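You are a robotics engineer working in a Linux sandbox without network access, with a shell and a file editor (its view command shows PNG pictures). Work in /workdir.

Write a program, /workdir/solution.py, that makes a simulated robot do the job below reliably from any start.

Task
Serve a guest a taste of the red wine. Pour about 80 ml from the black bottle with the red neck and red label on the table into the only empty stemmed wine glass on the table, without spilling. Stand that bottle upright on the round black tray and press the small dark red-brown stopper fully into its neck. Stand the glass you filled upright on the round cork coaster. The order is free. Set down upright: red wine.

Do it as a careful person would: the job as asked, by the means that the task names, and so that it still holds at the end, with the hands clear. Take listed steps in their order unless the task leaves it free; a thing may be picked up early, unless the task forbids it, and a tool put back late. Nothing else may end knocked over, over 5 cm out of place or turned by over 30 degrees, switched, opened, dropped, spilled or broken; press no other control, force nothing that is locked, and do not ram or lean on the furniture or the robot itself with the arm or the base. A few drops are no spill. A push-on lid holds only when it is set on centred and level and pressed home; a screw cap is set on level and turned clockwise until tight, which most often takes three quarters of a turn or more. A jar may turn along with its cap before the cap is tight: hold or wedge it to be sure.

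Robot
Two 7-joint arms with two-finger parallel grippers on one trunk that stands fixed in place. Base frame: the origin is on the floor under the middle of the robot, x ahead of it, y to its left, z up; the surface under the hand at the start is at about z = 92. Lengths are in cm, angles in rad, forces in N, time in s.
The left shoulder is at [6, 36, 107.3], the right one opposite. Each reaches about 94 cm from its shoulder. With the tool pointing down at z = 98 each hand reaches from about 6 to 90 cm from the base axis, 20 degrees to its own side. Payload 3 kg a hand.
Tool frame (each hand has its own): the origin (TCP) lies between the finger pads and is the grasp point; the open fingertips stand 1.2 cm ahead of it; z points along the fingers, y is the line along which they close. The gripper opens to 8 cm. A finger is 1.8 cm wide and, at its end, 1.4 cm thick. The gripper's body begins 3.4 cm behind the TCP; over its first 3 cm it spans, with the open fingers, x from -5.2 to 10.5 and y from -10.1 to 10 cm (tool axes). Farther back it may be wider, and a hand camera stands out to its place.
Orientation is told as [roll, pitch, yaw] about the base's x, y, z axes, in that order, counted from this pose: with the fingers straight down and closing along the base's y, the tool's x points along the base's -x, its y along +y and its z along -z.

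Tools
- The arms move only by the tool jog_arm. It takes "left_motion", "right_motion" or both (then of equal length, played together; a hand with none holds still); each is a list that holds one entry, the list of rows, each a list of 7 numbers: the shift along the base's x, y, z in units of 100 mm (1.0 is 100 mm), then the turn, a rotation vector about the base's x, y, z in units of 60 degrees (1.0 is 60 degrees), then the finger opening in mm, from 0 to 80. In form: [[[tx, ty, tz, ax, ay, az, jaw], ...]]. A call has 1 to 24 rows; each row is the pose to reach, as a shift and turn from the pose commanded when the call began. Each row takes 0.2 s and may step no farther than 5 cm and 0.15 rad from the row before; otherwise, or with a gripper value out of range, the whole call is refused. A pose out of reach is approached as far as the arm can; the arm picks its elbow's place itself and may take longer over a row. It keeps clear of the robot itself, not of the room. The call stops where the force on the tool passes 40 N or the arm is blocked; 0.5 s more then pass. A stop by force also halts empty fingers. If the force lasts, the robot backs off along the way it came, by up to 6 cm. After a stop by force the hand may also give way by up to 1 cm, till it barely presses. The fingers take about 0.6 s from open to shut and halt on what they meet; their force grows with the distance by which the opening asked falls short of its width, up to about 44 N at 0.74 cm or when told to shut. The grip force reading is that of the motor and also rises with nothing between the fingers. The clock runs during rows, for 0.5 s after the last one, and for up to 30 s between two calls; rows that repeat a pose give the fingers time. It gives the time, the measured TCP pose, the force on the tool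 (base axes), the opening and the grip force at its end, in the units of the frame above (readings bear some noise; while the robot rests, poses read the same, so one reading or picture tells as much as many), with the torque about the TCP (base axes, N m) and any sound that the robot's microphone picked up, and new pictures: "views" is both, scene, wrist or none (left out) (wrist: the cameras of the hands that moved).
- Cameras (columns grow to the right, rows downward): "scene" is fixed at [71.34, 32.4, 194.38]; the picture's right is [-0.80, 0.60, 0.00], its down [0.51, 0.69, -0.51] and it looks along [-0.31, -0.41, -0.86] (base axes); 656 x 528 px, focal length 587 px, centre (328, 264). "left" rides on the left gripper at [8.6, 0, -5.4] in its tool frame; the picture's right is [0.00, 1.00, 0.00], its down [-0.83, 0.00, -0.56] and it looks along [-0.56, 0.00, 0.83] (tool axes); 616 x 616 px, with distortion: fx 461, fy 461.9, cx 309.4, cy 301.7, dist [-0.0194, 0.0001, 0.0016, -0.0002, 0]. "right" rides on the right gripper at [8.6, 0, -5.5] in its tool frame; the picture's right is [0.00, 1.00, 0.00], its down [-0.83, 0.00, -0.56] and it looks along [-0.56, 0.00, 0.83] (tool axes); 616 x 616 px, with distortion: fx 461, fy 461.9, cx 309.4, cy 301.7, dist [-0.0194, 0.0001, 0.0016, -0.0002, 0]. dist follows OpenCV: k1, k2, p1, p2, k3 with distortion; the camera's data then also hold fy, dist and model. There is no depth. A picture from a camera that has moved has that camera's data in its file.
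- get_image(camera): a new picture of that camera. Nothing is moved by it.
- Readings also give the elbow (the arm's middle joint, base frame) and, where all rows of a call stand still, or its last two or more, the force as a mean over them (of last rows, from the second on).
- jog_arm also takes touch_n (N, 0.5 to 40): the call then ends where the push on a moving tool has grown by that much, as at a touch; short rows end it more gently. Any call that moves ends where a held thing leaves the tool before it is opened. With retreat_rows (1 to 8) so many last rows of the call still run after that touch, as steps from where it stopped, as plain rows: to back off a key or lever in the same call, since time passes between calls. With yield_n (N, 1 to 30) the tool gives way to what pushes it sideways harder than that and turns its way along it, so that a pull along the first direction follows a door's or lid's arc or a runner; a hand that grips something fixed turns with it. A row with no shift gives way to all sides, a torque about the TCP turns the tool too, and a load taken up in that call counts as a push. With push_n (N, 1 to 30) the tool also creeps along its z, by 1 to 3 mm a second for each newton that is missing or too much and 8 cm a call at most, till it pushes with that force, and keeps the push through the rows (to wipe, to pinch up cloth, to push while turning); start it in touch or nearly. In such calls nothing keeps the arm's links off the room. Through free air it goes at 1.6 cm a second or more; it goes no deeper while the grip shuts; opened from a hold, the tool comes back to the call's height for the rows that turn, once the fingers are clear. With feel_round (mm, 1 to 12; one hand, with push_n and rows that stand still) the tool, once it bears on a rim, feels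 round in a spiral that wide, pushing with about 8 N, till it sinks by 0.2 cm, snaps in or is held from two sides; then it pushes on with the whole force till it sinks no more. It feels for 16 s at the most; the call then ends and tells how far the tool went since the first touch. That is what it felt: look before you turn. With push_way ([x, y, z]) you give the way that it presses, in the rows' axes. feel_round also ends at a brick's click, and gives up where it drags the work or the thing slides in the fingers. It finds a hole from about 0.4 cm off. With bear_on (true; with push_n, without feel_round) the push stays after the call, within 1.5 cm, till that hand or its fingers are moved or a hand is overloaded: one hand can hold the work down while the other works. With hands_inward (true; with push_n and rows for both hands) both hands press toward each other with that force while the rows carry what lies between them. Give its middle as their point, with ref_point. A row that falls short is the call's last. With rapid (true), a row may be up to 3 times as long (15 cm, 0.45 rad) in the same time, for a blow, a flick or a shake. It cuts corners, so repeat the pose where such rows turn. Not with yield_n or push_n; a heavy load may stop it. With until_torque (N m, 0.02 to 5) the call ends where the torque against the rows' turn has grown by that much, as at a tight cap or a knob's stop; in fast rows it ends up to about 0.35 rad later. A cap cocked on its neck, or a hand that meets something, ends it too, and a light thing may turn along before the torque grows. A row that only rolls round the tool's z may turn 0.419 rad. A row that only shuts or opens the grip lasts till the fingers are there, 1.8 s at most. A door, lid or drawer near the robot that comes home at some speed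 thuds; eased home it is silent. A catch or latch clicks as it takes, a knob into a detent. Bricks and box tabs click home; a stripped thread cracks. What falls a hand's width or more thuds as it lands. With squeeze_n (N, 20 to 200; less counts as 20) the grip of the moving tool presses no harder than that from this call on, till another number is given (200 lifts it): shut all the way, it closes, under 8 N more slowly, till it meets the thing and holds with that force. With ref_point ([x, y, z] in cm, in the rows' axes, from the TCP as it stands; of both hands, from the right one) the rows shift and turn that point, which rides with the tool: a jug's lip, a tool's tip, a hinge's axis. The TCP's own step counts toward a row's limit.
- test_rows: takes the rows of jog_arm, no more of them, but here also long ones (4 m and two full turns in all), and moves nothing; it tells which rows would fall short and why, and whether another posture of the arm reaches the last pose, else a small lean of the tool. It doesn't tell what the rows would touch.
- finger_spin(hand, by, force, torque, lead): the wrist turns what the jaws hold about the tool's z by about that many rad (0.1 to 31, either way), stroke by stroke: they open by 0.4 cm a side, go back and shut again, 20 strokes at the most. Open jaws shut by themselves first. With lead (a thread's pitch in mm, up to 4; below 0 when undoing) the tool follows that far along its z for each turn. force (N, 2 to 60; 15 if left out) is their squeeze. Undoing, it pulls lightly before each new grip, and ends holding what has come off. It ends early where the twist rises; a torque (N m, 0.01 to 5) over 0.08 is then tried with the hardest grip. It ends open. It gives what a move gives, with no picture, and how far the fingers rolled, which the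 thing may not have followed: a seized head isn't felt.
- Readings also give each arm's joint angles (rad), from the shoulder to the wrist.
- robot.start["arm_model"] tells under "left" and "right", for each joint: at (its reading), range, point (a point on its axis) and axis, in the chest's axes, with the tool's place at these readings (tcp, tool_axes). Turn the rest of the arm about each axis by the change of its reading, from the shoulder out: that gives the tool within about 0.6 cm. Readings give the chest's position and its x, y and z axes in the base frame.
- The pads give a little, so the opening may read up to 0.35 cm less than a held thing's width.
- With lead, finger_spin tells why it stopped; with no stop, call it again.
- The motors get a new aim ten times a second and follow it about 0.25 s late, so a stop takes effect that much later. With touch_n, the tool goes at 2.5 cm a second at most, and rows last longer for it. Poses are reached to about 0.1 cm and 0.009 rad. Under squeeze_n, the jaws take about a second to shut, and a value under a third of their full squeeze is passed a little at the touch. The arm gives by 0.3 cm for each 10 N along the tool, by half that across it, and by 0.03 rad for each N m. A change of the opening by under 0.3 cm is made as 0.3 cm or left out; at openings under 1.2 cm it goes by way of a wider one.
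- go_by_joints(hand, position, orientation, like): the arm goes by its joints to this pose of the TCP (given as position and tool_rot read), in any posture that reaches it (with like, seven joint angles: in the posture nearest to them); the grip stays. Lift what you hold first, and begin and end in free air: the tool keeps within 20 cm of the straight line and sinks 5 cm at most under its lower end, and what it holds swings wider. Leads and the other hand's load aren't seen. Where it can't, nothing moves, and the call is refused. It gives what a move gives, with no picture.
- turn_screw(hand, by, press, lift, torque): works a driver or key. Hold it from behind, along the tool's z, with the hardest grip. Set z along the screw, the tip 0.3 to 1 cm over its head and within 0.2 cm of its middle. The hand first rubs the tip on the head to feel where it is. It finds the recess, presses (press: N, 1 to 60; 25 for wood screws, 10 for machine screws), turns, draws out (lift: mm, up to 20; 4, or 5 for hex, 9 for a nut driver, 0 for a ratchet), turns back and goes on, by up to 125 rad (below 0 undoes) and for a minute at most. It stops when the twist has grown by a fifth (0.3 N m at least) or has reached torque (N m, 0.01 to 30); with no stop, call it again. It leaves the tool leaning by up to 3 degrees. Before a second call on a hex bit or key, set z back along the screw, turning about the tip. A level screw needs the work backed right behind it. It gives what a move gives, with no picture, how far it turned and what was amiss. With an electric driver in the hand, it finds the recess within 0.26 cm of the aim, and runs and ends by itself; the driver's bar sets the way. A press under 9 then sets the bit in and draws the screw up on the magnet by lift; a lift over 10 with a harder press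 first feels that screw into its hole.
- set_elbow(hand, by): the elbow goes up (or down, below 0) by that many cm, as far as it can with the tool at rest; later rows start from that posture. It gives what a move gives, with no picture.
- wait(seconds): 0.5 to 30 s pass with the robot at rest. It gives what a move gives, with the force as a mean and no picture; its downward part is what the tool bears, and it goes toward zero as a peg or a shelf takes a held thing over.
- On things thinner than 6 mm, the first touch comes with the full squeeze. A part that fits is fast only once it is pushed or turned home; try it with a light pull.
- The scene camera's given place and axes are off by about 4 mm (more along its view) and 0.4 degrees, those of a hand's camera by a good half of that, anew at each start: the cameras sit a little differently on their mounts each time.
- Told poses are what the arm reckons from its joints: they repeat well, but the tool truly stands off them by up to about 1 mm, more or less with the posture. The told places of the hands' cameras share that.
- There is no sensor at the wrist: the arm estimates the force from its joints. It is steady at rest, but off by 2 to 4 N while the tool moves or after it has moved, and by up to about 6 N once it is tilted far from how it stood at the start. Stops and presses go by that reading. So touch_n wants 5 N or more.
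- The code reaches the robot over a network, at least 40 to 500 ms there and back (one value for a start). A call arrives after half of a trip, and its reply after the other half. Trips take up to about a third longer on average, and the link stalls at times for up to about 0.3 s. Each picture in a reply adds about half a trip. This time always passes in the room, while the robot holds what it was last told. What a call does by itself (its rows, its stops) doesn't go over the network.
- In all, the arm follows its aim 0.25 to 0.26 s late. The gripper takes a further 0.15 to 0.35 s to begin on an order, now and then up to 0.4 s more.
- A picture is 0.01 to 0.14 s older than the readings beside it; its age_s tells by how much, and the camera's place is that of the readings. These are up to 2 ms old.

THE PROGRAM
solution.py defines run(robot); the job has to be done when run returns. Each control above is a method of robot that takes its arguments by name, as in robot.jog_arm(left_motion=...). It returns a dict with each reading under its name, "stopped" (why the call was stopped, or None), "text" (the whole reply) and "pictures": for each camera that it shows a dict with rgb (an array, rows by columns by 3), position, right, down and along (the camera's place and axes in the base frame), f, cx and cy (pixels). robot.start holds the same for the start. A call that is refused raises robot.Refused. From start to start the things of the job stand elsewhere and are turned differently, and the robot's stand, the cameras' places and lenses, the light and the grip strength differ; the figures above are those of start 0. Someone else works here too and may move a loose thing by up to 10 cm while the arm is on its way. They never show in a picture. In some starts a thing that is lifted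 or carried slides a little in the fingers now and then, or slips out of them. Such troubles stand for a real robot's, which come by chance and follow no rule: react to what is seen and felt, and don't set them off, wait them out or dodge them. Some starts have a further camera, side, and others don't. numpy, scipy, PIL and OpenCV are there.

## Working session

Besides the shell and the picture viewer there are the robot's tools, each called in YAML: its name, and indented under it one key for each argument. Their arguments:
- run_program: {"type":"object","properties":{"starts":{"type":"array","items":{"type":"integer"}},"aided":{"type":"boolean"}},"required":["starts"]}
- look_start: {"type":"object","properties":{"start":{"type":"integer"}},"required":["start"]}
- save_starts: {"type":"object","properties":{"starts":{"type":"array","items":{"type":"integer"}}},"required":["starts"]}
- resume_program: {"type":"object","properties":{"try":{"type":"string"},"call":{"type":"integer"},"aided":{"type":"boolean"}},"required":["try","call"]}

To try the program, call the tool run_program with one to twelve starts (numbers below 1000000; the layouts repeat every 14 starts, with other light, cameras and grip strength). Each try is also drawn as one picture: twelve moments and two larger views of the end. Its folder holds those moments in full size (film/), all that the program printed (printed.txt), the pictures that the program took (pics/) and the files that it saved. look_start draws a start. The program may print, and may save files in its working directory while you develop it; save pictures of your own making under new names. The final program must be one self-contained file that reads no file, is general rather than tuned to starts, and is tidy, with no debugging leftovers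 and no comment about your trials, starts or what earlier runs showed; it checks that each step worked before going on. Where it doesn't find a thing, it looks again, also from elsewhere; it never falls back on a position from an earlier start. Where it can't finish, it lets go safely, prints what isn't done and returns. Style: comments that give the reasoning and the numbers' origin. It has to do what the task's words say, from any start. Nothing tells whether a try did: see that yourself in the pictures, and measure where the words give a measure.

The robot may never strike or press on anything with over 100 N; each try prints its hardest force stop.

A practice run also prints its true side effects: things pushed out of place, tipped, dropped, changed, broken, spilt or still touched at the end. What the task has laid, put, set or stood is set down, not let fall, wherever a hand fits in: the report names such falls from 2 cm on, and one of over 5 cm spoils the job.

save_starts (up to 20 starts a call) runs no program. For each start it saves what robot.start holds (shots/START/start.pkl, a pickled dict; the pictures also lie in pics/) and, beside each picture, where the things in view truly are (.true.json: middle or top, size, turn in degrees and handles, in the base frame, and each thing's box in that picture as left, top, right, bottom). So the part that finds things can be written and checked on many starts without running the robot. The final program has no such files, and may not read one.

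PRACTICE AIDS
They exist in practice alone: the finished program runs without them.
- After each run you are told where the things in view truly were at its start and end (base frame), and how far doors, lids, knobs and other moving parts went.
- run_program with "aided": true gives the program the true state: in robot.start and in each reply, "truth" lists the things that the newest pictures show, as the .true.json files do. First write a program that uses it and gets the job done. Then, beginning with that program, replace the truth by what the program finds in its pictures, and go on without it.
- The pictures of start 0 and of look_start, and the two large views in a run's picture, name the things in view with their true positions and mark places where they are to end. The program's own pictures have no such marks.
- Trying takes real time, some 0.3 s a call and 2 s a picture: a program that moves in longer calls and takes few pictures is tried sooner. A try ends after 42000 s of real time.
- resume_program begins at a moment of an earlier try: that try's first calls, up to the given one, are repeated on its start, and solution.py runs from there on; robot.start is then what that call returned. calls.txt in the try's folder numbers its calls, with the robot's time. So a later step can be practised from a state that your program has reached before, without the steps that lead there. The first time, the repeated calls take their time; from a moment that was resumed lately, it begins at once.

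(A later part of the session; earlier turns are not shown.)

View /workdir/w0.png

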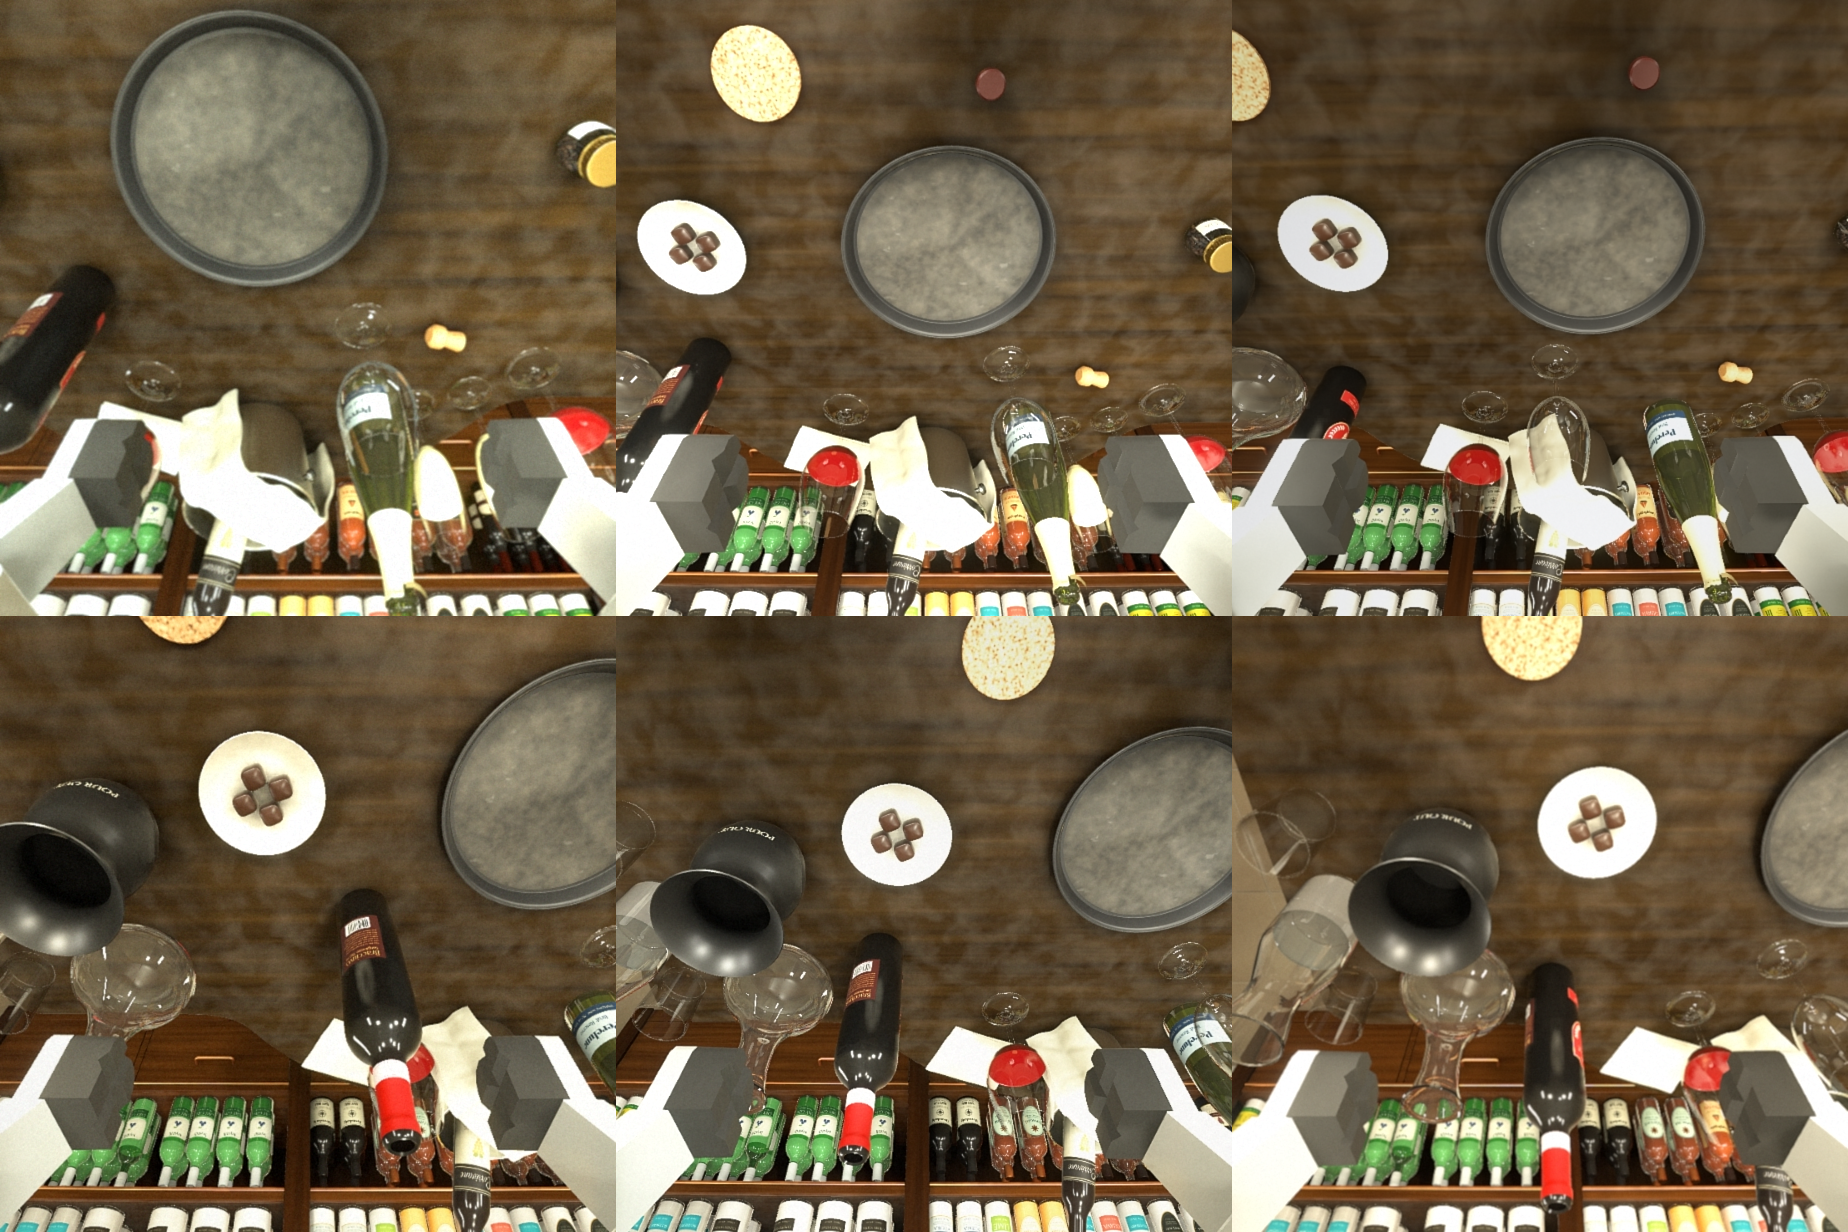

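View /workdir/s0.png

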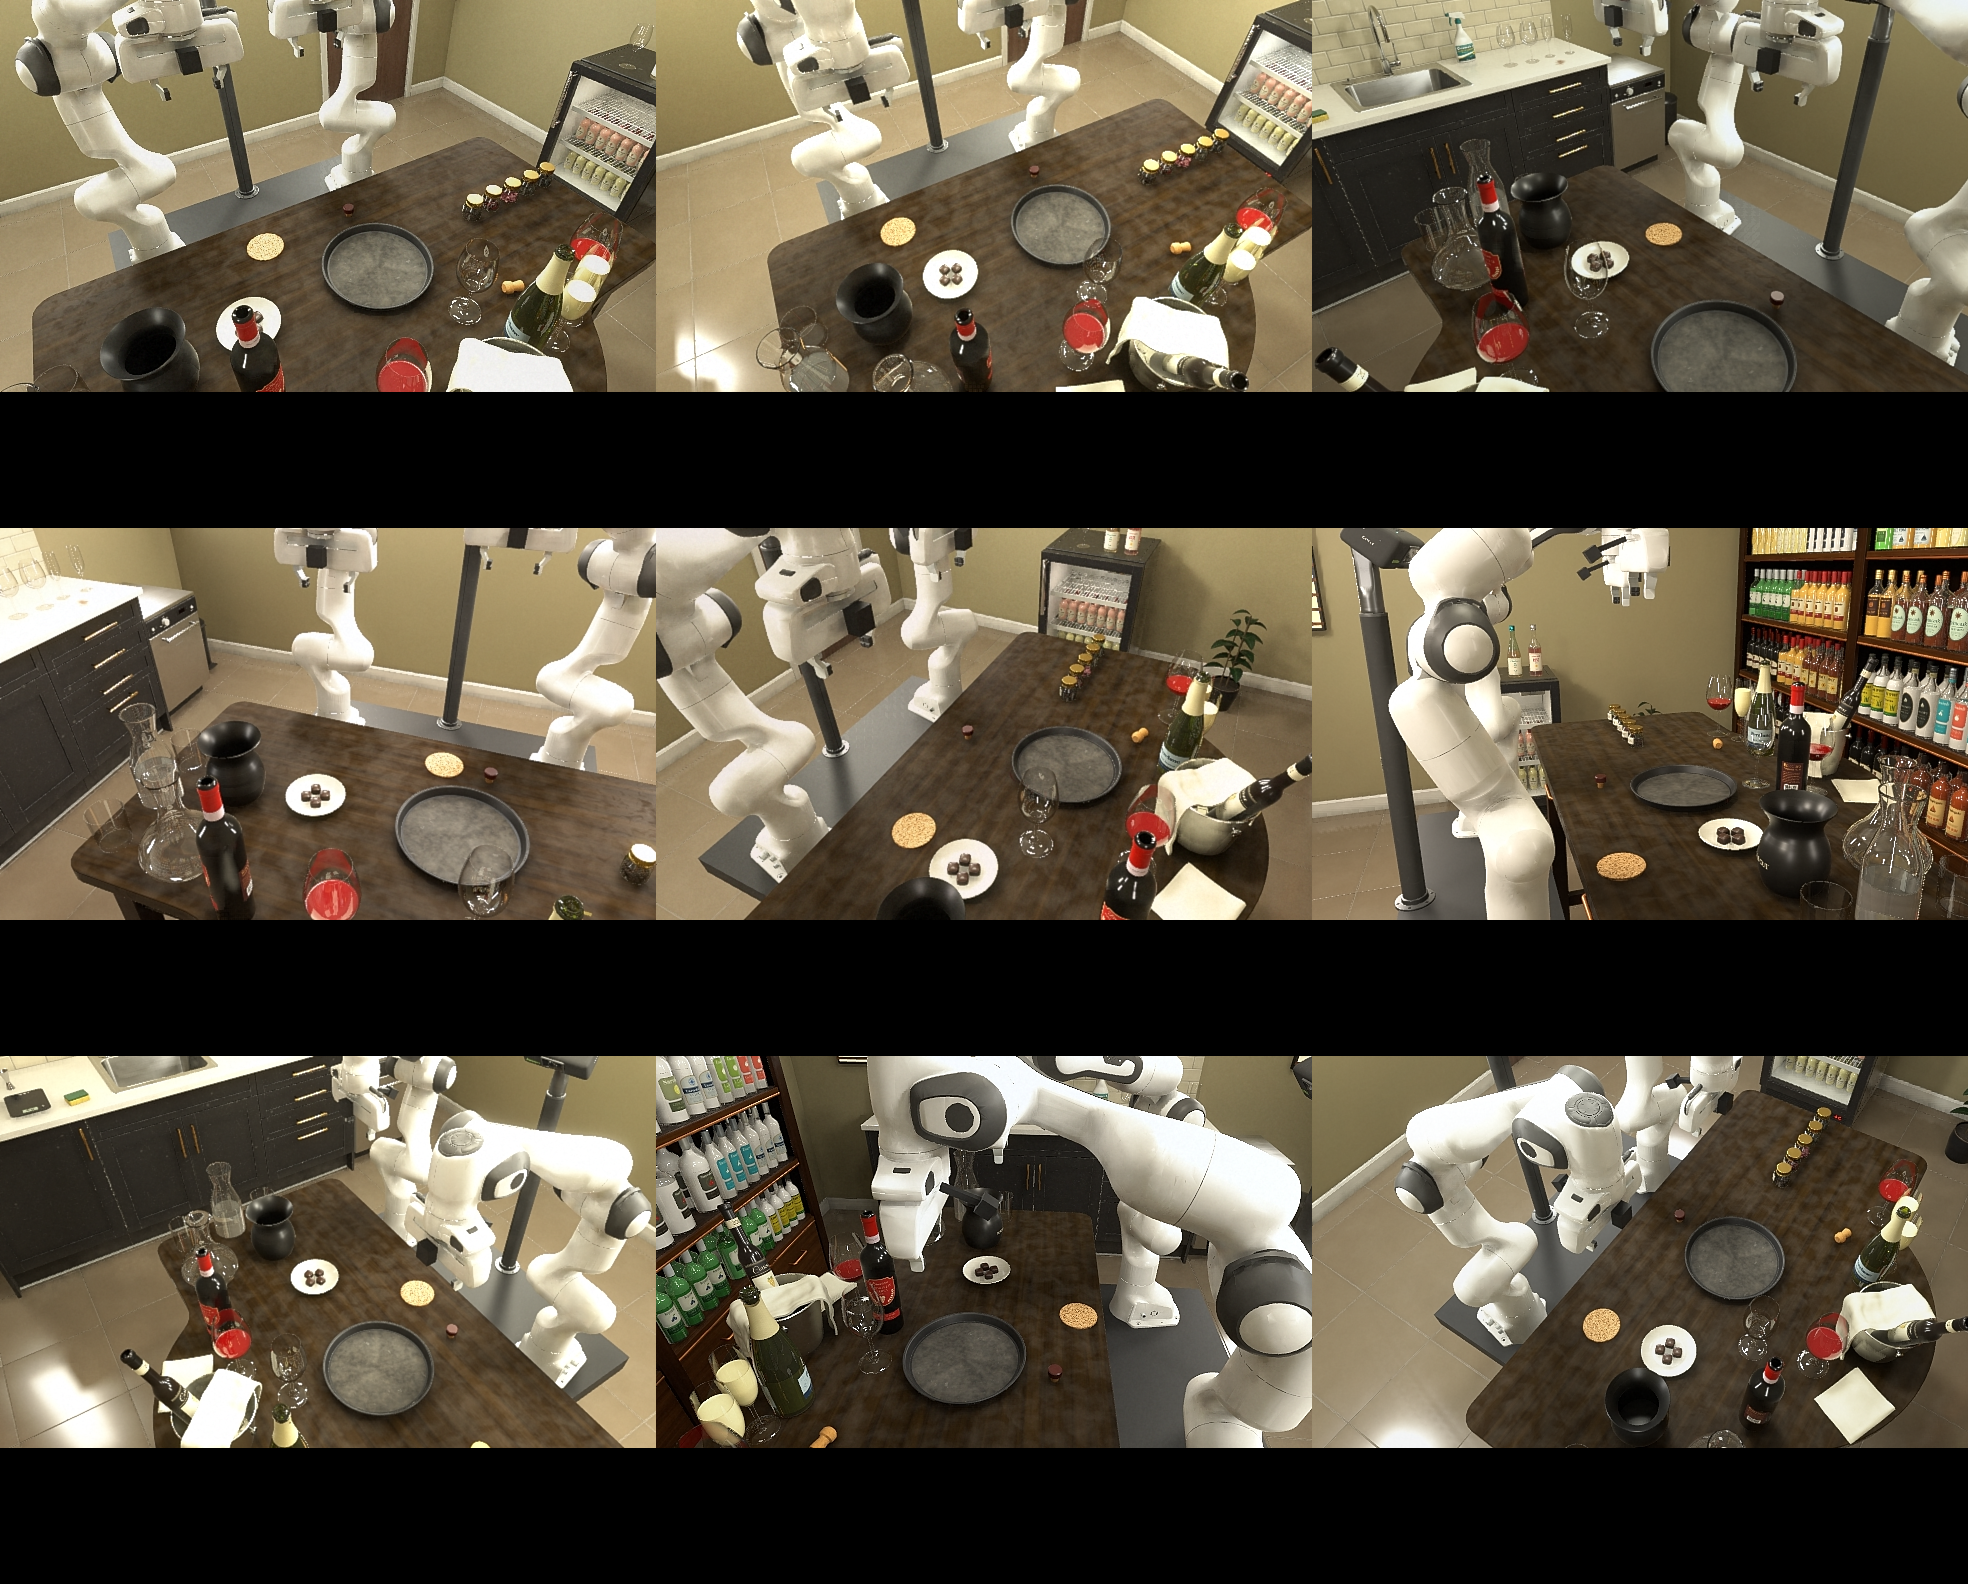

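```bash
mkdir -p /workdir/dev && cd /workdir/dev && cat > base.py <<'E'
import numpy as np, cv2, pickle, json
from scipy.spatial.transform import Rotation as Rot

DOWN = np.diag([-1.0, 1.0, -1.0])
def rotvec(v): return Rot.from_rotvec(np.asarray(v, float)).as_matrix()
def logrot(R): return Rot.from_matrix(R).as_rotvec()
def rpy_to_R(rpy): return Rot.from_euler('xyz', rpy).as_matrix() @ DOWN
def R_to_rpy(R):
    import warnings
    with warnings.catch_warnings():
        warnings.simplefilter('ignore')
        return Rot.from_matrix(R @ DOWN).as_euler('xyz')
def aim(yaw, dip, roll=0.0):
    """deg. fingers point along heading yaw, dip below level; camera under the hand at roll 0"""
    y, d, r = np.radians([yaw, dip, roll])
    return rotvec([0, 0, y]) @ rotvec([0, d - np.pi / 2, 0]) @ DOWN @ rotvec([0, 0, r])

class Kin:
    def __init__(s, start, hand):
        m = start['arm_model'][hand]
        C = np.array(start['chest axes']).T; c = np.array(start['chest position'])
        s.q0 = np.array(m['at']); s.lim = np.array(m['range'])
        s.pt = np.array(m['point']) @ C.T + c
        s.ax = np.array(m['axis']) @ C.T; s.ax /= np.linalg.norm(s.ax, axis=1)[:, None]
        s.tcp = C @ np.array(m['tcp']) + c
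        s.R0 = C @ np.array(m['tool_axes']).T
    def fk(s, q):
        R = np.eye(3); t = np.zeros(3); P = []; A = []
        for i in range(7):
            p = R @ s.pt[i] + t; a = R @ s.ax[i]
            P.append(p); A.append(a)
            Q = cv2.Rodrigues(a * (q[i] - s.q0[i]))[0]
            R = Q @ R; t = Q @ (t - p) + p
        return R @ s.tcp + t, R @ s.R0, np.array(P), np.array(A)
    def ik(s, p, R, q, iters=100, qn=None, margin=0.05):
        q = np.array(q, float)
        for k in range(iters):
            pc, Rc, P, A = s.fk(q)
            e = np.r_[(p - pc) / 30, logrot(R @ Rc.T)]
            if np.abs(e).max() < 1e-3 and (qn is None or k > 30): break
            J = np.vstack([np.cross(A, pc - P).T / 30, A.T])
            Ji = J.T @ np.linalg.inv(J @ J.T + 1e-3 * np.eye(6))
            dq = Ji @ e
            if qn is not None and k <= 30: dq += 0.3 * (np.eye(7) - Ji @ J) @ (qn - q)
            dq *= min(1, 0.3 / (np.abs(dq).max() + 1e-9))
            q = np.clip(q + dq, s.lim[:, 0] + margin, s.lim[:, 1] - margin)
        return q, np.abs(e).max() < 3e-3

class Bot:
    def __init__(s, robot):
        s.r = robot; s.last = robot.start
        s.jaw = {h: 10 * s.last[h + '_grip_width'] for h in ('left', 'right')}
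        s.jaw = {h: float(np.clip(v, 0, 80)) for h, v in s.jaw.items()}
        s.n = 0
    def pose(s, h): return np.array(s.last[h + '_position'], float), rpy_to_R(s.last[h + '_tool_rot'])
    def q(s, h): return np.array(s.last[h + '_joint angles'])
    def force(s, h): return np.array(s.last[h + '_wrist_force'])
    def call(s, name, **kw):
        r = getattr(s.r, name)(**kw)
        if 'left_position' in r: s.last = r
        return r
    def path(s, h, poses, jaw=None, **kw):
        if jaw is not None: s.jaw[h] = jaw
        for i in range(0, len(poses), 24):
            p0, R0 = s.pose(h) if i == 0 else poses[i - 1]
            rows = [[*((p - p0) / 10), *(logrot(R @ R0.T) / np.radians(60)), s.jaw[h]] for p, R in poses[i:i + 24]]
            r = s.call('jog_arm', **{h + '_motion': [[[float(v) for v in row] for row in rows]]}, **kw)
            if r['stopped']:
                print('STOP', h, r['stopped']); return r
        return r
    def move(s, h, p=None, R=None, step=4.0, turn=0.12, jaw=None, **kw):
        p0, R0 = s.pose(h)
        p = p0 if p is None else np.array(p, float); R = R0 if R is None else R
        w = logrot(R @ R0.T)
        n = int(max(1, np.ceil(np.linalg.norm(p - p0) / step), np.ceil(np.linalg.norm(w) / turn)))
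        r = s.path(h, [(p0 + (p - p0) * k / n, rotvec(w * k / n) @ R0) for k in range(1, n + 1)], jaw, **kw)
        p1, R1 = s.pose(h)
        print(f"move {h} t={s.last['clock']:.1f} to {np.round(p,1)} err {np.round(p1-p,2)} {np.degrees(np.linalg.norm(logrot(R1@R.T))):.1f}deg q {np.round(s.q(h),2)} F {s.force(h)} w {s.last[h+'_grip_width']}")
        return r
    def grip(s, h, jaw, n=1, **kw):
        s.jaw[h] = jaw
        r = s.call('jog_arm', **{h + '_motion': [[[0, 0, 0, 0, 0, 0, jaw]] * n]}, **kw)
        print(f"grip {h} t={r['clock']:.1f} w {r[h+'_grip_width']} gf {r[h+'_grasp_force']} F {r[h+'_wrist_force']} T {r[h+'_ft_torque']} {r['stopped']}")
        return r
    def look(s, cam, tag=''):
        r = s.call('get_image', camera=cam)
        pic = r['pictures'][cam]
        d = dict(pic); d['cam'] = cam; d['truth'] = r.get('truth')
        if cam in ('left', 'right'): d['tool'] = s.pose(cam); d['width'] = s.last[cam + '_grip_width']
        pickle.dump(d, open(f'v{s.n:03d}_{cam}_{tag}.pkl', 'wb')); s.n += 1
        return d

CAM_POS = np.array([8.6, 0, -5.45])
def cam_pose(eye, target, roll=0):
    """tool pose that puts the hand camera at eye, looking at target (camera under hand)"""
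    d = np.array(target, float) - np.array(eye, float)
    yaw = np.degrees(np.arctan2(d[1], d[0])); dip = np.degrees(np.arctan2(-d[2], np.hypot(d[0], d[1])))
    R = aim(yaw, dip + 34.3) if roll == 0 else aim(yaw, dip - 34.3, 180)
    return np.array(eye) - R @ CAM_POS, R

def project(pic, X):
    X = np.asarray(X, float) - pic['position']
    x, y, z = X @ pic['right'], X @ pic['down'], X @ pic['along']
    x, y = x / z, y / z
    if 'dist' in pic:
        k1, k2, p1, p2, k3 = pic['dist']; r2 = x * x + y * y
        g = 1 + r2 * (k1 + r2 * (k2 + r2 * k3))
        x, y = x * g + 2 * p1 * x * y + p2 * (r2 + 2 * x * x), y * g + p1 * (r2 + 2 * y * y) + 2 * p2 * x * y
    return np.stack([pic['cx'] + pic['f'] * x, pic['cy'] + pic.get('fy', pic['f']) * y], -1)
def rays(pic, uv):
    uv = np.asarray(uv, float)
    K = np.array([[pic['f'], 0, pic['cx']], [0, pic.get('fy', pic['f']), pic['cy']], [0, 0, 1]])
    n = cv2.undistortPoints(uv.reshape(-1, 1, 2), K, np.array(pic.get('dist', np.zeros(5)), float)).reshape(uv.shape)
    return n[..., :1] * pic['right'] + n[..., 1:] * pic['down'] + pic['along']
def on_plane(pic, uv, z):
    d = rays(pic, uv)
    return pic['position'] + d * ((z - pic['position'][2]) / d[..., 2:])
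E
python3 - <<'E'
import sys; sys.path.insert(0,'/workdir/dev')
from base import *
# orthophoto of the table from all fixed cameras, to see the layout of the clutter
xs=np.arange(125,10,-0.125); ys=np.arange(85,-85,-0.125)
X,Y=np.meshgrid(xs,ys,indexing='ij'); P=np.stack([X,Y,np.full_like(X,92)],-1)
st=[]
for i in range(14):
    s=pickle.load(open(f'/workdir/shots/{i}/start.pkl','rb'))
    print(i,{c:(p['rgb'].shape,p['f'],np.round(p.get('dist',[0])[:2],3).tolist()) for c,p in s['pictures'].items() if c in('left','right')}, s['left_tool_rot'])
    for c,p in s['pictures'].items():
        if c in ('scene','side'):
            uv=project(p,P).astype(np.float32)
            im=cv2.remap(p['rgb'],uv[...,0],uv[...,1],cv2.INTER_LINEAR).astype(np.float32)
            ok=(uv[...,0]>0)&(uv[...,0]<p['rgb'].shape[1]-1)&(uv[...,1]>0)&(uv[...,1]<p['rgb'].shape[0]-1)
            if i in (6,8,3,1) and c=='scene':
                st.append(im)
out=[]
for im in st[2:4]:
    im=(255*(im/255)**0.7).astype(np.uint8).copy()
    for x in range(20,121,10):
        v=int((125-x)*8); cv2.line(im,(0,v),(1360,v),(0,90,160),1); cv2.putText(im,str(x),(2,v),0,0.6,(255,255,0),1)
    for y in range(-80,81,10):
        u=int((85-y)*8); cv2.line(im,(u,0),(u,920),(0,90,160),1); cv2.putText(im,str(y),(u,915),0,0.6,(255,255,0),1)
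    out.append(im)
cv2.imwrite('/workdir/dev/o.png',cv2.resize(np.vstack(out),None,fx=0.8,fy=0.8,interpolation=cv2.INTER_AREA)[...,::-1])
E
```

```text
0 {'right': ((616, 616, 3), 461.0, [-0.019, 0.0]), 'left': ((616, 616, 3), 461.0, [-0.019, 0.0])} [0.002, 0.0, 0.002]
1 {'right': ((616, 616, 3), 461.0, [-0.019, 0.0]), 'left': ((616, 616, 3), 461.0, [-0.019, 0.0])} [0.0, 0.0, -0.002]
2 {'right': ((616, 616, 3), 461.0, [-0.019, 0.0]), 'left': ((616, 616, 3), 461.0, [-0.019, 0.0])} [0.0, 0.0, 0.0]
3 {'right': ((616, 616, 3), 461.0, [-0.019, 0.0]), 'left': ((616, 616, 3), 461.0, [-0.019, 0.0])} [0.0, 0.0, 0.002]
4 {'right': ((616, 616, 3), 461.0, [-0.019, 0.0]), 'left': ((616, 616, 3), 461.0, [-0.019, 0.0])} [0.002, 0.0, 0.0]
5 {'right': ((616, 616, 3), 461.0, [-0.019, 0.0]), 'left': ((616, 616, 3), 461.0, [-0.019, 0.0])} [0.0, 0.0, 0.0]
6 {'right': ((616, 616, 3), 461.0, [-0.019, 0.0]), 'left': ((616, 616, 3), 461.0, [-0.019, 0.0])} [0.0, 0.0, 0.0]
7 {'right': ((616, 616, 3), 461.0, [-0.019, 0.0]), 'left': ((616, 616, 3), 461.0, [-0.019, 0.0])} [0.0, 0.0, -0.002]
8 {'right': ((616, 616, 3), 461.0, [-0.019, 0.0]), 'left': ((616, 616, 3), 461.0, [-0.019, 0.0])} [0.0, 0.0, 0.0]
9 {'right': ((616, 616, 3), 461.0, [-0.019, 0.0]), 'left': ((616, 616, 3), 461.0, [-0.019, 0.0])} [0.0, 0.0, 0.0]
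10 {'right': ((616, 616, 3), 461.0, [-0.019, 0.0]), 'left': ((616, 616, 3), 461.0, [-0.019, 0.0])} [0.0, 0.0, 0.0]
11 {'right': ((616, 616, 3), 461.0, [-0.019, 0.0]), 'left': ((616, 616, 3), 461.0, [-0.019, 0.0])} [0.0, 0.0, 0.0]
12 {'right': ((616, 616, 3), 461.0, [-0.019, 0.0]), 'left': ((616, 616, 3), 461.0, [-0.019, 0.0])} [0.0, 0.0, 0.0]
13 {'right': ((616, 616, 3), 461.0, [-0.019, 0.0]), 'left': ((616, 616, 3), 461.0, [-0.019, 0.0])} [0.002, 0.002, -0.002]
```

View /workdir/dev/o.png

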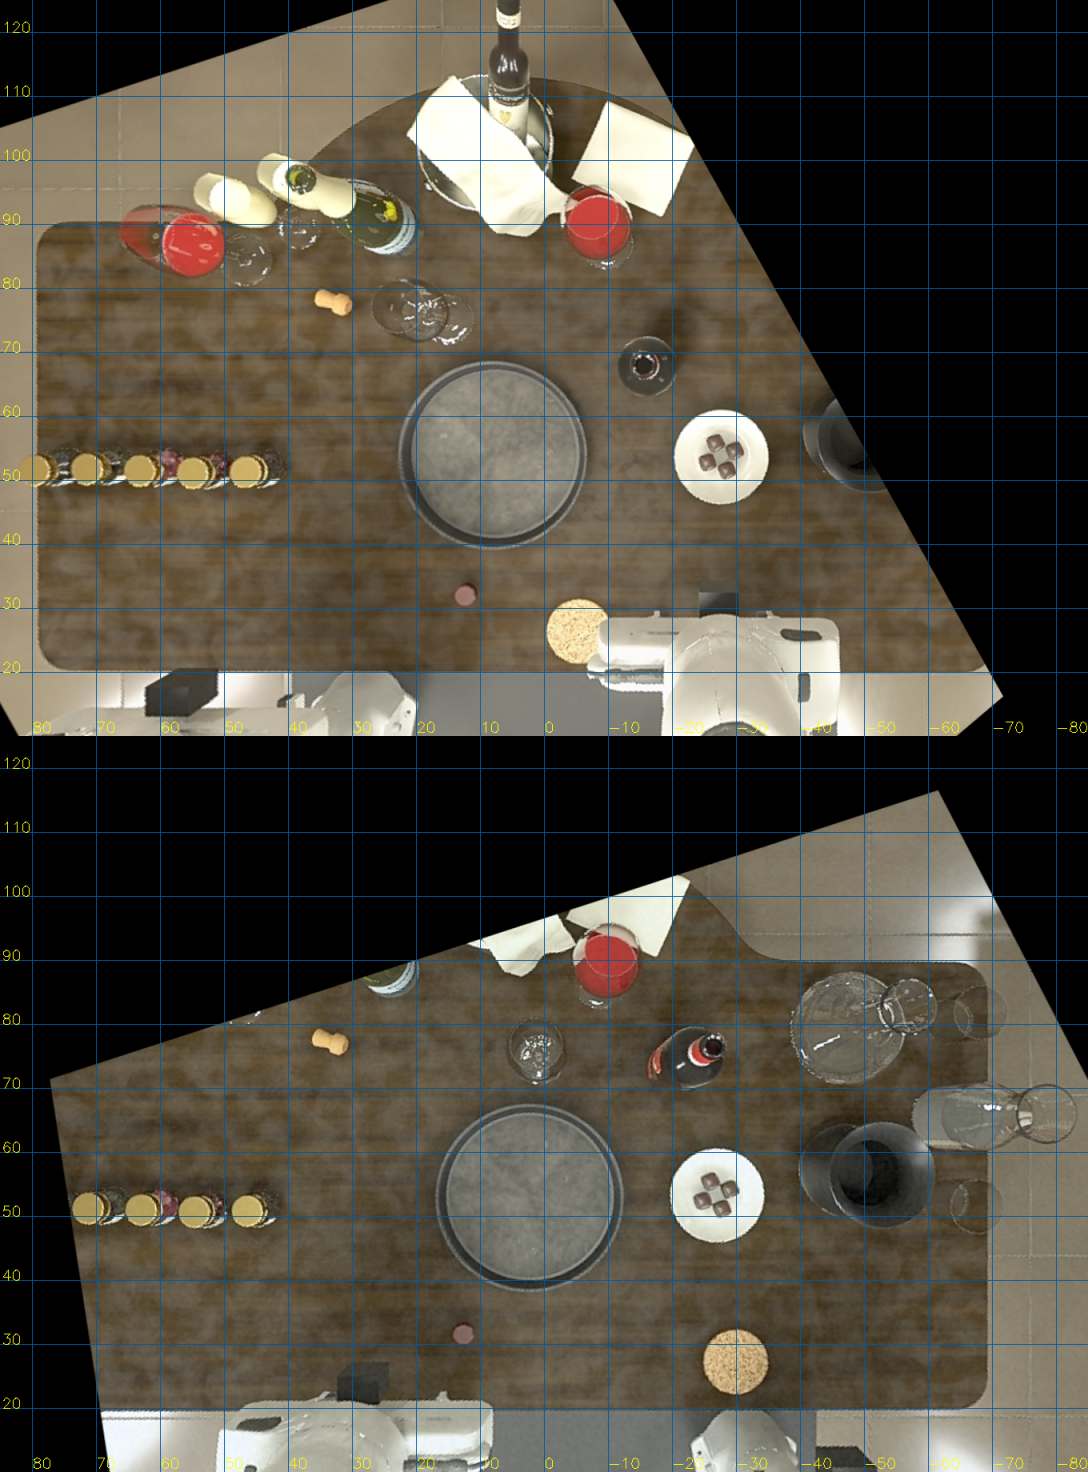

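```bash
cd /workdir/dev && cat > ex1.py <<'E'
def run(robot):
    b = Bot(robot)
    T = {t['name']: t for t in robot.start['truth']} if isinstance(robot.start['truth'], list) else robot.start['truth']
    print(robot.start['truth'])
    G = np.array([74.1, 15.4]); B = np.array([66.5, -16.3]); S = np.array([32., 12.])
    for i in range(3):
        r = b.call('wait', seconds=1); print(r['left_wrist_force'], r['right_wrist_force'], r['left_ft_torque'])
    print(r['text'])
    # gripper from the side
    b.move('left', [42, 14, 135], aim(0, 90))
    b.move('right', *cam_pose([42, -30, 141], [42, 14, 141]))
    b.look('right', 'gripper')
    b.look('left', 'open')
    b.grip('left', 40); b.look('left', 'half'); b.grip('left', 0); b.look('left', 'shut'); b.grip('left', 80)
    b.move('left', [42, 14, 135], aim(90, 90)); b.look('right', 'gripper2')
    b.move('left', [42, 25, 135], aim(0, 90))
    b.move('right', [40, -30, 140], aim(0, 70))
    for h, dist in ((140, 15), (125, 24), (112, 24), (104, 24)):
        b.move('left', *cam_pose([G[0] - dist, G[1] + 6, h], [*G, 102 if h > 120 else h if h < 110 else 106])); b.look('left', 'glass')
    b.move('left', [45, 25, 120], aim(0, 60))
    for e in ([30, 14, 112], [22, 24, 103]):
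        b.move('left', *cam_pose(e, [*S, 94])); b.look('left', 'stopper')
    b.move('left', [42, 30, 135], aim(0, 70))
    for h, dist in ((145, 15), (125, 30), (109, 32)):
        b.move('right', *cam_pose([B[0] - dist, B[1] - 5, h], [*B, 109])); b.look('right', 'bottle')
    for i in range(4):
        r = b.call('wait', seconds=1); print(r['left_wrist_force'], r['right_wrist_force'], r['right_ft_torque'])
    r = b.call('get_image', camera='scene'); print(r.keys()); print(r['text']); print(r.get('truth'))
E
cat base.py ex1.py > ../solution.py
```

```text
(no output)
```

run_program:
  starts: [6]
  aided: true

```text
start 6: the program ran to its end; ended at 63 s after 41 calls; force stops 0; side effects: none; picture: runs/002_start6/film.png
truly, at the start (base frame, cm): red wine bottle middle [66.5, -16.3, 108.6], turned -115.0 degrees; white wine glass middle [74.1, 15.4, 102.6], turned 90.0 degrees; round tray middle [53.2, 8.0, 93.2], turned -90.0 degrees; coaster middle [25.7, -5.0, 92.3], turned -57.0 degrees
truly, at the end (base frame, cm): red wine bottle middle [66.5, -16.3, 108.6], turned -115.0 degrees; white wine glass middle [74.1, 15.4, 102.6], turned 90.0 degrees; round tray middle [53.2, 8.0, 93.2], turned -90.0 degrees; coaster middle [25.7, -5.0, 92.3], turned -57.0 degrees; dark chocolate middle [52.1, -24.9, 93.3], turned 109.0 degrees; dark chocolate middle [50.9, -27.9, 93.3], turned -157.0 degrees; small dish middle [53.0, -27.0, 93.0], turned -90.0 degrees; dark chocolate middle [55.1, -26.1, 93.3], turned 23.0 degrees; dark chocolate middle [53.9, -29.1, 93.3], turned -66.0 degrees; spittoon middle [57.0, -46.0, 100.3], turned -100.0 degrees; red wine stopper middle [32.0, 12.0, 93.7], turned -90.0 degrees; jar lid middle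 [51.2, 43.3, 98.1], turned -96.0 degrees; jar lid middle [51.0, 51.1, 98.1], turned -87.0 degrees; aroma jar middle [51.2, 43.3, 95.2], turned -96.0 degrees; red wine glass middle [86.0, -9.2, 102.8], turned -90.0 degrees
  0.13  0.92  0.11] F [ 0.6 -0.3  1.7] w 8.0
move right t=56.0 to [ 43.7 -19.9 113. ] err [-0.01  0.02  0.01] 0.2deg q [ 0.07 -0.82  0.46  3.    0.18 -0.03  0.23] F [ 0.6 -0.4  2.3] w 8.0
[0.5, 2.2, -0.8] [0.6, -0.3, 2.6] [-0.07, 0.44, 0.0]
[0.5, 2.2, -0.7] [0.6, -0.4, 2.5] [-0.07, 0.44, 0.0]
[0.4, 2.2, -0.8] [0.6, -0.3, 2.6] [-0.08, 0.45, 0.0]
[0.4, 2.2, -0.8] [0.6, -0.4, 2.6] [-0.08, 0.44, 0.0]
dict_keys(['stopped', 'text', 'taken', 'truth', 'pictures'])
taken
[{'name': 'red wine bottle', 'centre': [66.5, -16.3, 108.6], 'size': [7.6, 7.6, 33.3], 'yaw': -115.0, 'tilt': 0, 'foot_top_z': [92.0, 125.3]}, {'name': 'white wine glass', 'centre': [74.1, 15.4, 102.6], 'size': [8.6, 8.4, 21.2], 'yaw': 90.0, 'tilt': 0, 'foot_top_z': [92.0, 113.2]}, {'name': 'round tray', 'centre': [53.2, 8.0, 93.2], 'size': [29.0, 29.0, 2.4], 'yaw': -90.0, 'tilt': 0, 'foot_top_z': [92.0, 94.4]}, {'name': 'coaster', 'centre': [25.7, -5.0, 92.3], 'size': [10.0, 10.0, 0.6], 'yaw': -57.0, 'tilt': 0, 'foot_top_z': [92.0, 92.6]}, {'name': 'dark chocolate', 'centre': [52.1, -24.9, 93.3], 'size': [2.7, 2.7, 1.7], 'yaw': 109.0, 'tilt': 0, 'foot_top_z': [92.5, 94.2]}, {'name': 'dark chocolate', 'centre': [50.9, -27.9, 93.3], 'size': [2.7, 2.7, 1.7], 'yaw': -157.0, 'tilt': 0, 'foot_top_z': [92.5, 94.2]}, {'name': 'small dish', 'centre': [53.0, -27.0, 93.0], 'size': [14.4, 14.0, 2.0], 'yaw': -90.0, 'tilt': 0, 'foot_top_z': [92.0, 94.0]}, {'name': 'dark chocolate', 'centre': [55.1, -26.1, 93.3], 'size': [2.7, 2.7, 1.7], 'yaw': 23.0, 'tilt': 0, 'foot_top_z': [92.5, 94.2]}, {'name': 'dark chocolate',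 'centre': [53.9, -29.1, 93.3], 'size': [2.7, 2.7, 1.7], 'yaw': -66.0, 'tilt': 0, 'foot_top_z': [92.5, 94.2]}, {'name': 'spittoon', 'centre': [57.0, -46.0, 100.3], 'size': [14.4, 14.0, 16.7], 'yaw': -100.0, 'tilt': 0, 'foot_top_z': [92.0, 108.7]}, {'name': 'red wine stopper', 'centre': [32.0, 12.0, 93.7], 'size': [3.2, 3.2, 3.4], 'yaw': -90.0, 'tilt': 0, 'foot_top_z': [92.0, 95.4]}, {'name': 'jar lid', 'centre': [51.2, 43.3, 98.1], 'size': [4.6, 4.6, 1.3], 'yaw': -96.0, 'tilt': 0, 'foot_top_z': [97.4, 98.7]}, {'name': 'jar lid', 'centre': [51.0, 51.1, 98.1], 'size': [4.6, 4.6, 1.3], 'yaw': -87.0, 'tilt': 0, 'foot_top_z': [97.4, 98.7]}, {'name': 'aroma jar', 'centre': [51.2, 43.3, 95.2], 'size': [5.4, 5.4, 6.4], 'yaw': -96.0, 'tilt': 0, 'foot_top_z': [92.0, 98.4]}, {'name': 'red wine glass', 'centre': [86.0, -9.2, 102.8], 'size': [9.7, 9.5, 21.6], 'yaw': -90.0, 'tilt': 0, 'foot_top_z': [92.0, 113.6]}]
```

```bash
cd /workdir; ls runs/002_start6 runs/002_start6/* | head -70; cut -c1-220 runs/002_start6/printed.txt
```

```text
runs/002_start6/calls.txt
runs/002_start6/film.png
runs/002_start6/printed.txt
runs/002_start6/solution.py
runs/002_start6/v000_right_gripper.pkl
runs/002_start6/v001_left_open.pkl
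runs/002_start6/v002_left_half.pkl
runs/002_start6/v003_left_shut.pkl
runs/002_start6/v004_right_gripper2.pkl
runs/002_start6/v005_left_glass.pkl
runs/002_start6/v006_left_glass.pkl
runs/002_start6/v007_left_glass.pkl
runs/002_start6/v008_left_glass.pkl
runs/002_start6/v009_left_stopper.pkl
runs/002_start6/v010_left_stopper.pkl
runs/002_start6/v011_right_bottle.pkl
runs/002_start6/v012_right_bottle.pkl
runs/002_start6/v013_right_bottle.pkl

runs/002_start6:
calls.txt
film
film.png
pics
printed.txt
solution.py
v000_right_gripper.pkl
v001_left_open.pkl
v002_left_half.pkl
v003_left_shut.pkl
v004_right_gripper2.pkl
v005_left_glass.pkl
v006_left_glass.pkl
v007_left_glass.pkl
v008_left_glass.pkl
v009_left_stopper.pkl
v010_left_stopper.pkl
v011_right_bottle.pkl
v012_right_bottle.pkl
v013_right_bottle.pkl

runs/002_start6/film:
00_0s.png
01_5s.png
02_10s.png
03_15s.png
04_22s.png
05_28s.png
06_41s.png
07_49s.png
08_54s.png
09_60s.png
10_63s.png
11_63s.png

runs/002_start6/pics:
000_left.json
000_left.png
000_right.json
000_right.png
000_scene.json
000_scene.png
007_right.json
007_right.png
009_left.json
009_left.png
011_left.json
011_left.png
013_left.json
013_left.png
[{'name': 'red wine bottle', 'centre': [66.5, -16.3, 108.6], 'size': [7.6, 7.6, 33.3], 'yaw': -115.0, 'tilt': 0, 'foot_top_z': [92.0, 125.3]}, {'name': 'white wine glass', 'centre': [74.1, 15.4, 102.6], 'size': [8.6, 8.4
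[-0.1, -0.1, -0.1] [0.0, 0.0, 0.0] [0.0, 0.0, -0.01]
[-0.1, 0.0, 0.0] [0.0, 0.0, 0.0] [0.0, 0.0, -0.01]
[-0.1, 0.0, -0.1] [0.0, 0.1, 0.0] [0.0, 0.01, -0.01]
clock: 5.0
left_position: [37.16, 17.46, 144.93]
left_tool_rot: [0.0, 0.0, 0.0]
left_wrist_force: [-0.1, 0.0, -0.1]
left_mean force: [-0.04, -0.03, -0.02]
left_ft_torque: [0.0, 0.01, -0.01]
left_grip_width: 8.0
left_grasp_force: 0.0
left_joint angles: [0.311, -0.328, 0.15, 1.389, 0.056, 2.075, 0.48]
left_elbow: [3.3, 35.6, 139.81]
right_position: [42.55, -23.36, 139.36]
right_tool_rot: [0.002, 0.0, -0.002]
right_wrist_force: [0.0, 0.1, 0.0]
right_mean force: [-0.01, 0.02, -0.03]
right_ft_torque: [-0.01, 0.0, -0.01]
right_grip_width: 8.0
right_grasp_force: 0.2
right_joint angles: [0.129, -0.375, 0.14, 1.609, 0.054, 1.904, 0.279]
right_elbow: [1.9, -35.4, 139.69]
chest position: [0.01, 0.01, 107.3]
chest axes: [[1.0, 0.0, 0.0], [0.0, 1.0, 0.0], [0.0, 0.0, 1.0]]
move left t=6.3 to [ 42.  14. 135.] err [-0.05 -0.01  0.03] 0.3deg q [ 0.31 -0.34  0.18  1.7   0.06  1.78  0.49] F [ 2.4  2.2 -0.5] w 8.0
move right t=10.0 to [ 42.  -20.7 145. ] err [ 0.05  0.06 -0.01] 0.4deg q [ 0.62 -0.6  -0.41  1.89  0.71  1.52 -1.26] F [0.1 2.3 0.5] w 8.0
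grip left t=11.8 w 4.0 gf 0.1 F [2.0, 0.6, -0.8] T [-0.24, 0.16, 0.08] None
grip left t=13.4 w 0.0 gf 33.9 F [2.0, 0.6, -0.8] T [-0.24, 0.17, 0.07] None
grip left t=15.2 w 8.0 gf 0.0 F [2.0, 0.6, -0.8] T [-0.24, 0.17, 0.08] None
move left t=18.7 to [ 42.  14. 135.] err [ 0.11  0.04 -0.02] 0.3deg q [ 0.06 -0.36  0.36  1.7   0.13  1.78  2.  ] F [1.2 1.4 0.7] w 8.0
move left t=22.4 to [ 42.  25. 135.] err [-0.05 -0.08  0.08] 0.7deg q [ 0.29 -0.47  0.01  1.81  0.    1.79  0.28] F [ 1.6  0.4 -0.2] w 8.0
move right t=25.9 to [ 40. -30. 140.] err [0. 0. 0.] 0.3deg q [-0.09 -0.73  0.15  1.96  0.08  1.56  0.06] F [ 0.  -0.8 -0.1] w 8.0
move left t=28.4 to [ 65.9  18.7 133. ] err [-3.31  0.87  0.26] 3.4deg q [ 0.3   0.6  -0.02  0.44 -0.    2.26 -0.05] F [0.6 1.6 0. ] w 8.0
move left t=30.8 to [ 59.4  19.1 121.6] err [-0.02  0.03 -0.06] 0.2deg q [ 0.33 -0.14 -0.01  1.92 -0.02  1.14  0.07] F [ 2.   0.3 -1.4] w 8.0
move left t=32.9 to [ 59.8  19.  113.7] err [ 0.01 -0.04  0.05] 0.3deg q [ 0.26 -0.24  0.03  2.46 -0.16  0.19  0.19] F [ 2.1  2.3 -1.1] w 8.0
move left t=34.5 to [ 59.2  19.1 108. ] err [-0.04  0.09 -0.07] 0.2deg q [-0.64 -0.16  0.91  2.63 -0.17 -0.37  0.27] F [2.2 1.4 0.8] w 8.0
move left t=37.5 to [ 45.  25. 120.] err [ 0.16 -0.06  0.02] 0.2deg q [ 0.34 -0.77 -0.01  2.6  -0.23  0.83  0.44] F [2.4 1.5 0.2] w 8.0
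move left t=41.1 to [ 33.8  10.2 103.4] err [-0.09  0.07  0.05] 0.2deg q [ 0.67 -0.19  0.08  2.34  0.    1.44 -0.04] F [ 0.   2.6 -1. ] w 8.0
move left t=45.2 to [ 28.5  16.2 101.8] err [ 0.25 -0.31  0.11] 2.1deg q [-0.3  -1.72  1.    3.03  1.38  1.57 -1.04] F [ 2.4  1.2 -0.6] w 8.0
move left t=48.9 to [ 42.  30. 135.] err [-0.06 -0.09 -0.06] 0.2deg q [-1.01 -1.03  0.54  2.07  0.66  1.67 -0.46] F [0.6 1.6 0.6] w 8.0
move right t=51.0 to [ 58.6 -18.9 138.1] err [-0.77 -0.46 -0.05] 1.6deg q [ 0.19  0.51  0.32  0.45 -0.18  2.35  0.06] F [-0.2  0.1  0.1] w 8.0
move right t=53.9 to [ 46.5 -19.6 124.2] err [-0.09 -0.01  0.01] 0.2deg q [ 0.06 -0.69  0.28  2.41  0.13  0.92  0.11] F [ 0.6 -0.3  1.7] w 8.0
move right t=56.0 to [ 43.7 -19.9 113. ] err [-0.01  0.02  0.01] 0.2deg q [ 0.07 -0.82  0.46  3.    0.18 -0.03  0.23] F [ 0.6 -0.4  2.3] w 8.0
[0.5, 2.2, -0.8] [0.6, -0.3, 2.6] [-0.07, 0.44, 0.0]
[0.5, 2.2, -0.7] [0.6, -0.4, 2.5] [-0.07, 0.44, 0.0]
[0.4, 2.2, -0.8] [0.6, -0.3, 2.6] [-0.08, 0.45, 0.0]
[0.4, 2.2, -0.8] [0.6, -0.4, 2.6] [-0.08, 0.44, 0.0]
dict_keys(['stopped', 'text', 'taken', 'truth', 'pictures'])
taken
[{'name': 'red wine bottle', 'centre': [66.5, -16.3, 108.6], 'size': [7.6, 7.6, 33.3], 'yaw': -115.0, 'tilt': 0, 'foot_top_z': [92.0, 125.3]}, {'name': 'white wine glass', 'centre': [74.1, 15.4, 102.6], 'size': [8.6, 8.4
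```

```bash
cd /workdir/dev; cat > mont.py <<'E'
import sys,pickle,glob,cv2,numpy as np
def load(f):
    return pickle.load(open(f,'rb'))['rgb'] if f.endswith('.pkl') else cv2.imread(f)[...,::-1]
def mont(ims,cols=3,scale=1.0,out='/workdir/dev/o.png'):
    h=max(i.shape[0] for i in ims); w=max(i.shape[1] for i in ims)
    rows=(len(ims)+cols-1)//cols
    W=np.zeros((rows*h,cols*w,3),np.uint8)
    for k,i in enumerate(ims): W[(k//cols)*h:(k//cols)*h+i.shape[0],(k%cols)*w:(k%cols)*w+i.shape[1]]=i if i.ndim==3 else i[...,None]
    if scale!=1: W=cv2.resize(W,None,fx=scale,fy=scale,interpolation=cv2.INTER_AREA if scale<1 else cv2.INTER_CUBIC)
    cv2.imwrite(out,W[...,::-1])
if __name__=='__main__':
    cols=int(sys.argv[1]); sc=float(sys.argv[2]); rot=sys.argv[3]=='r'
    ims=[load(f) for f in sys.argv[4:]]
    mont([np.ascontiguousarray(i[::-1,::-1]) if rot else i for i in ims],cols,sc)
E
R=../runs/002_start6; python3 mont.py 3 1 r $R/v000* $R/v004* $R/v003* $R/v009* $R/v010* $R/v013*; cp o.png o1.png;  python3 mont.py 3 1 r $R/v005* $R/v006* $R/v007* $R/v008* $R/v011* $R/v012*
```

```text
(no output)
```

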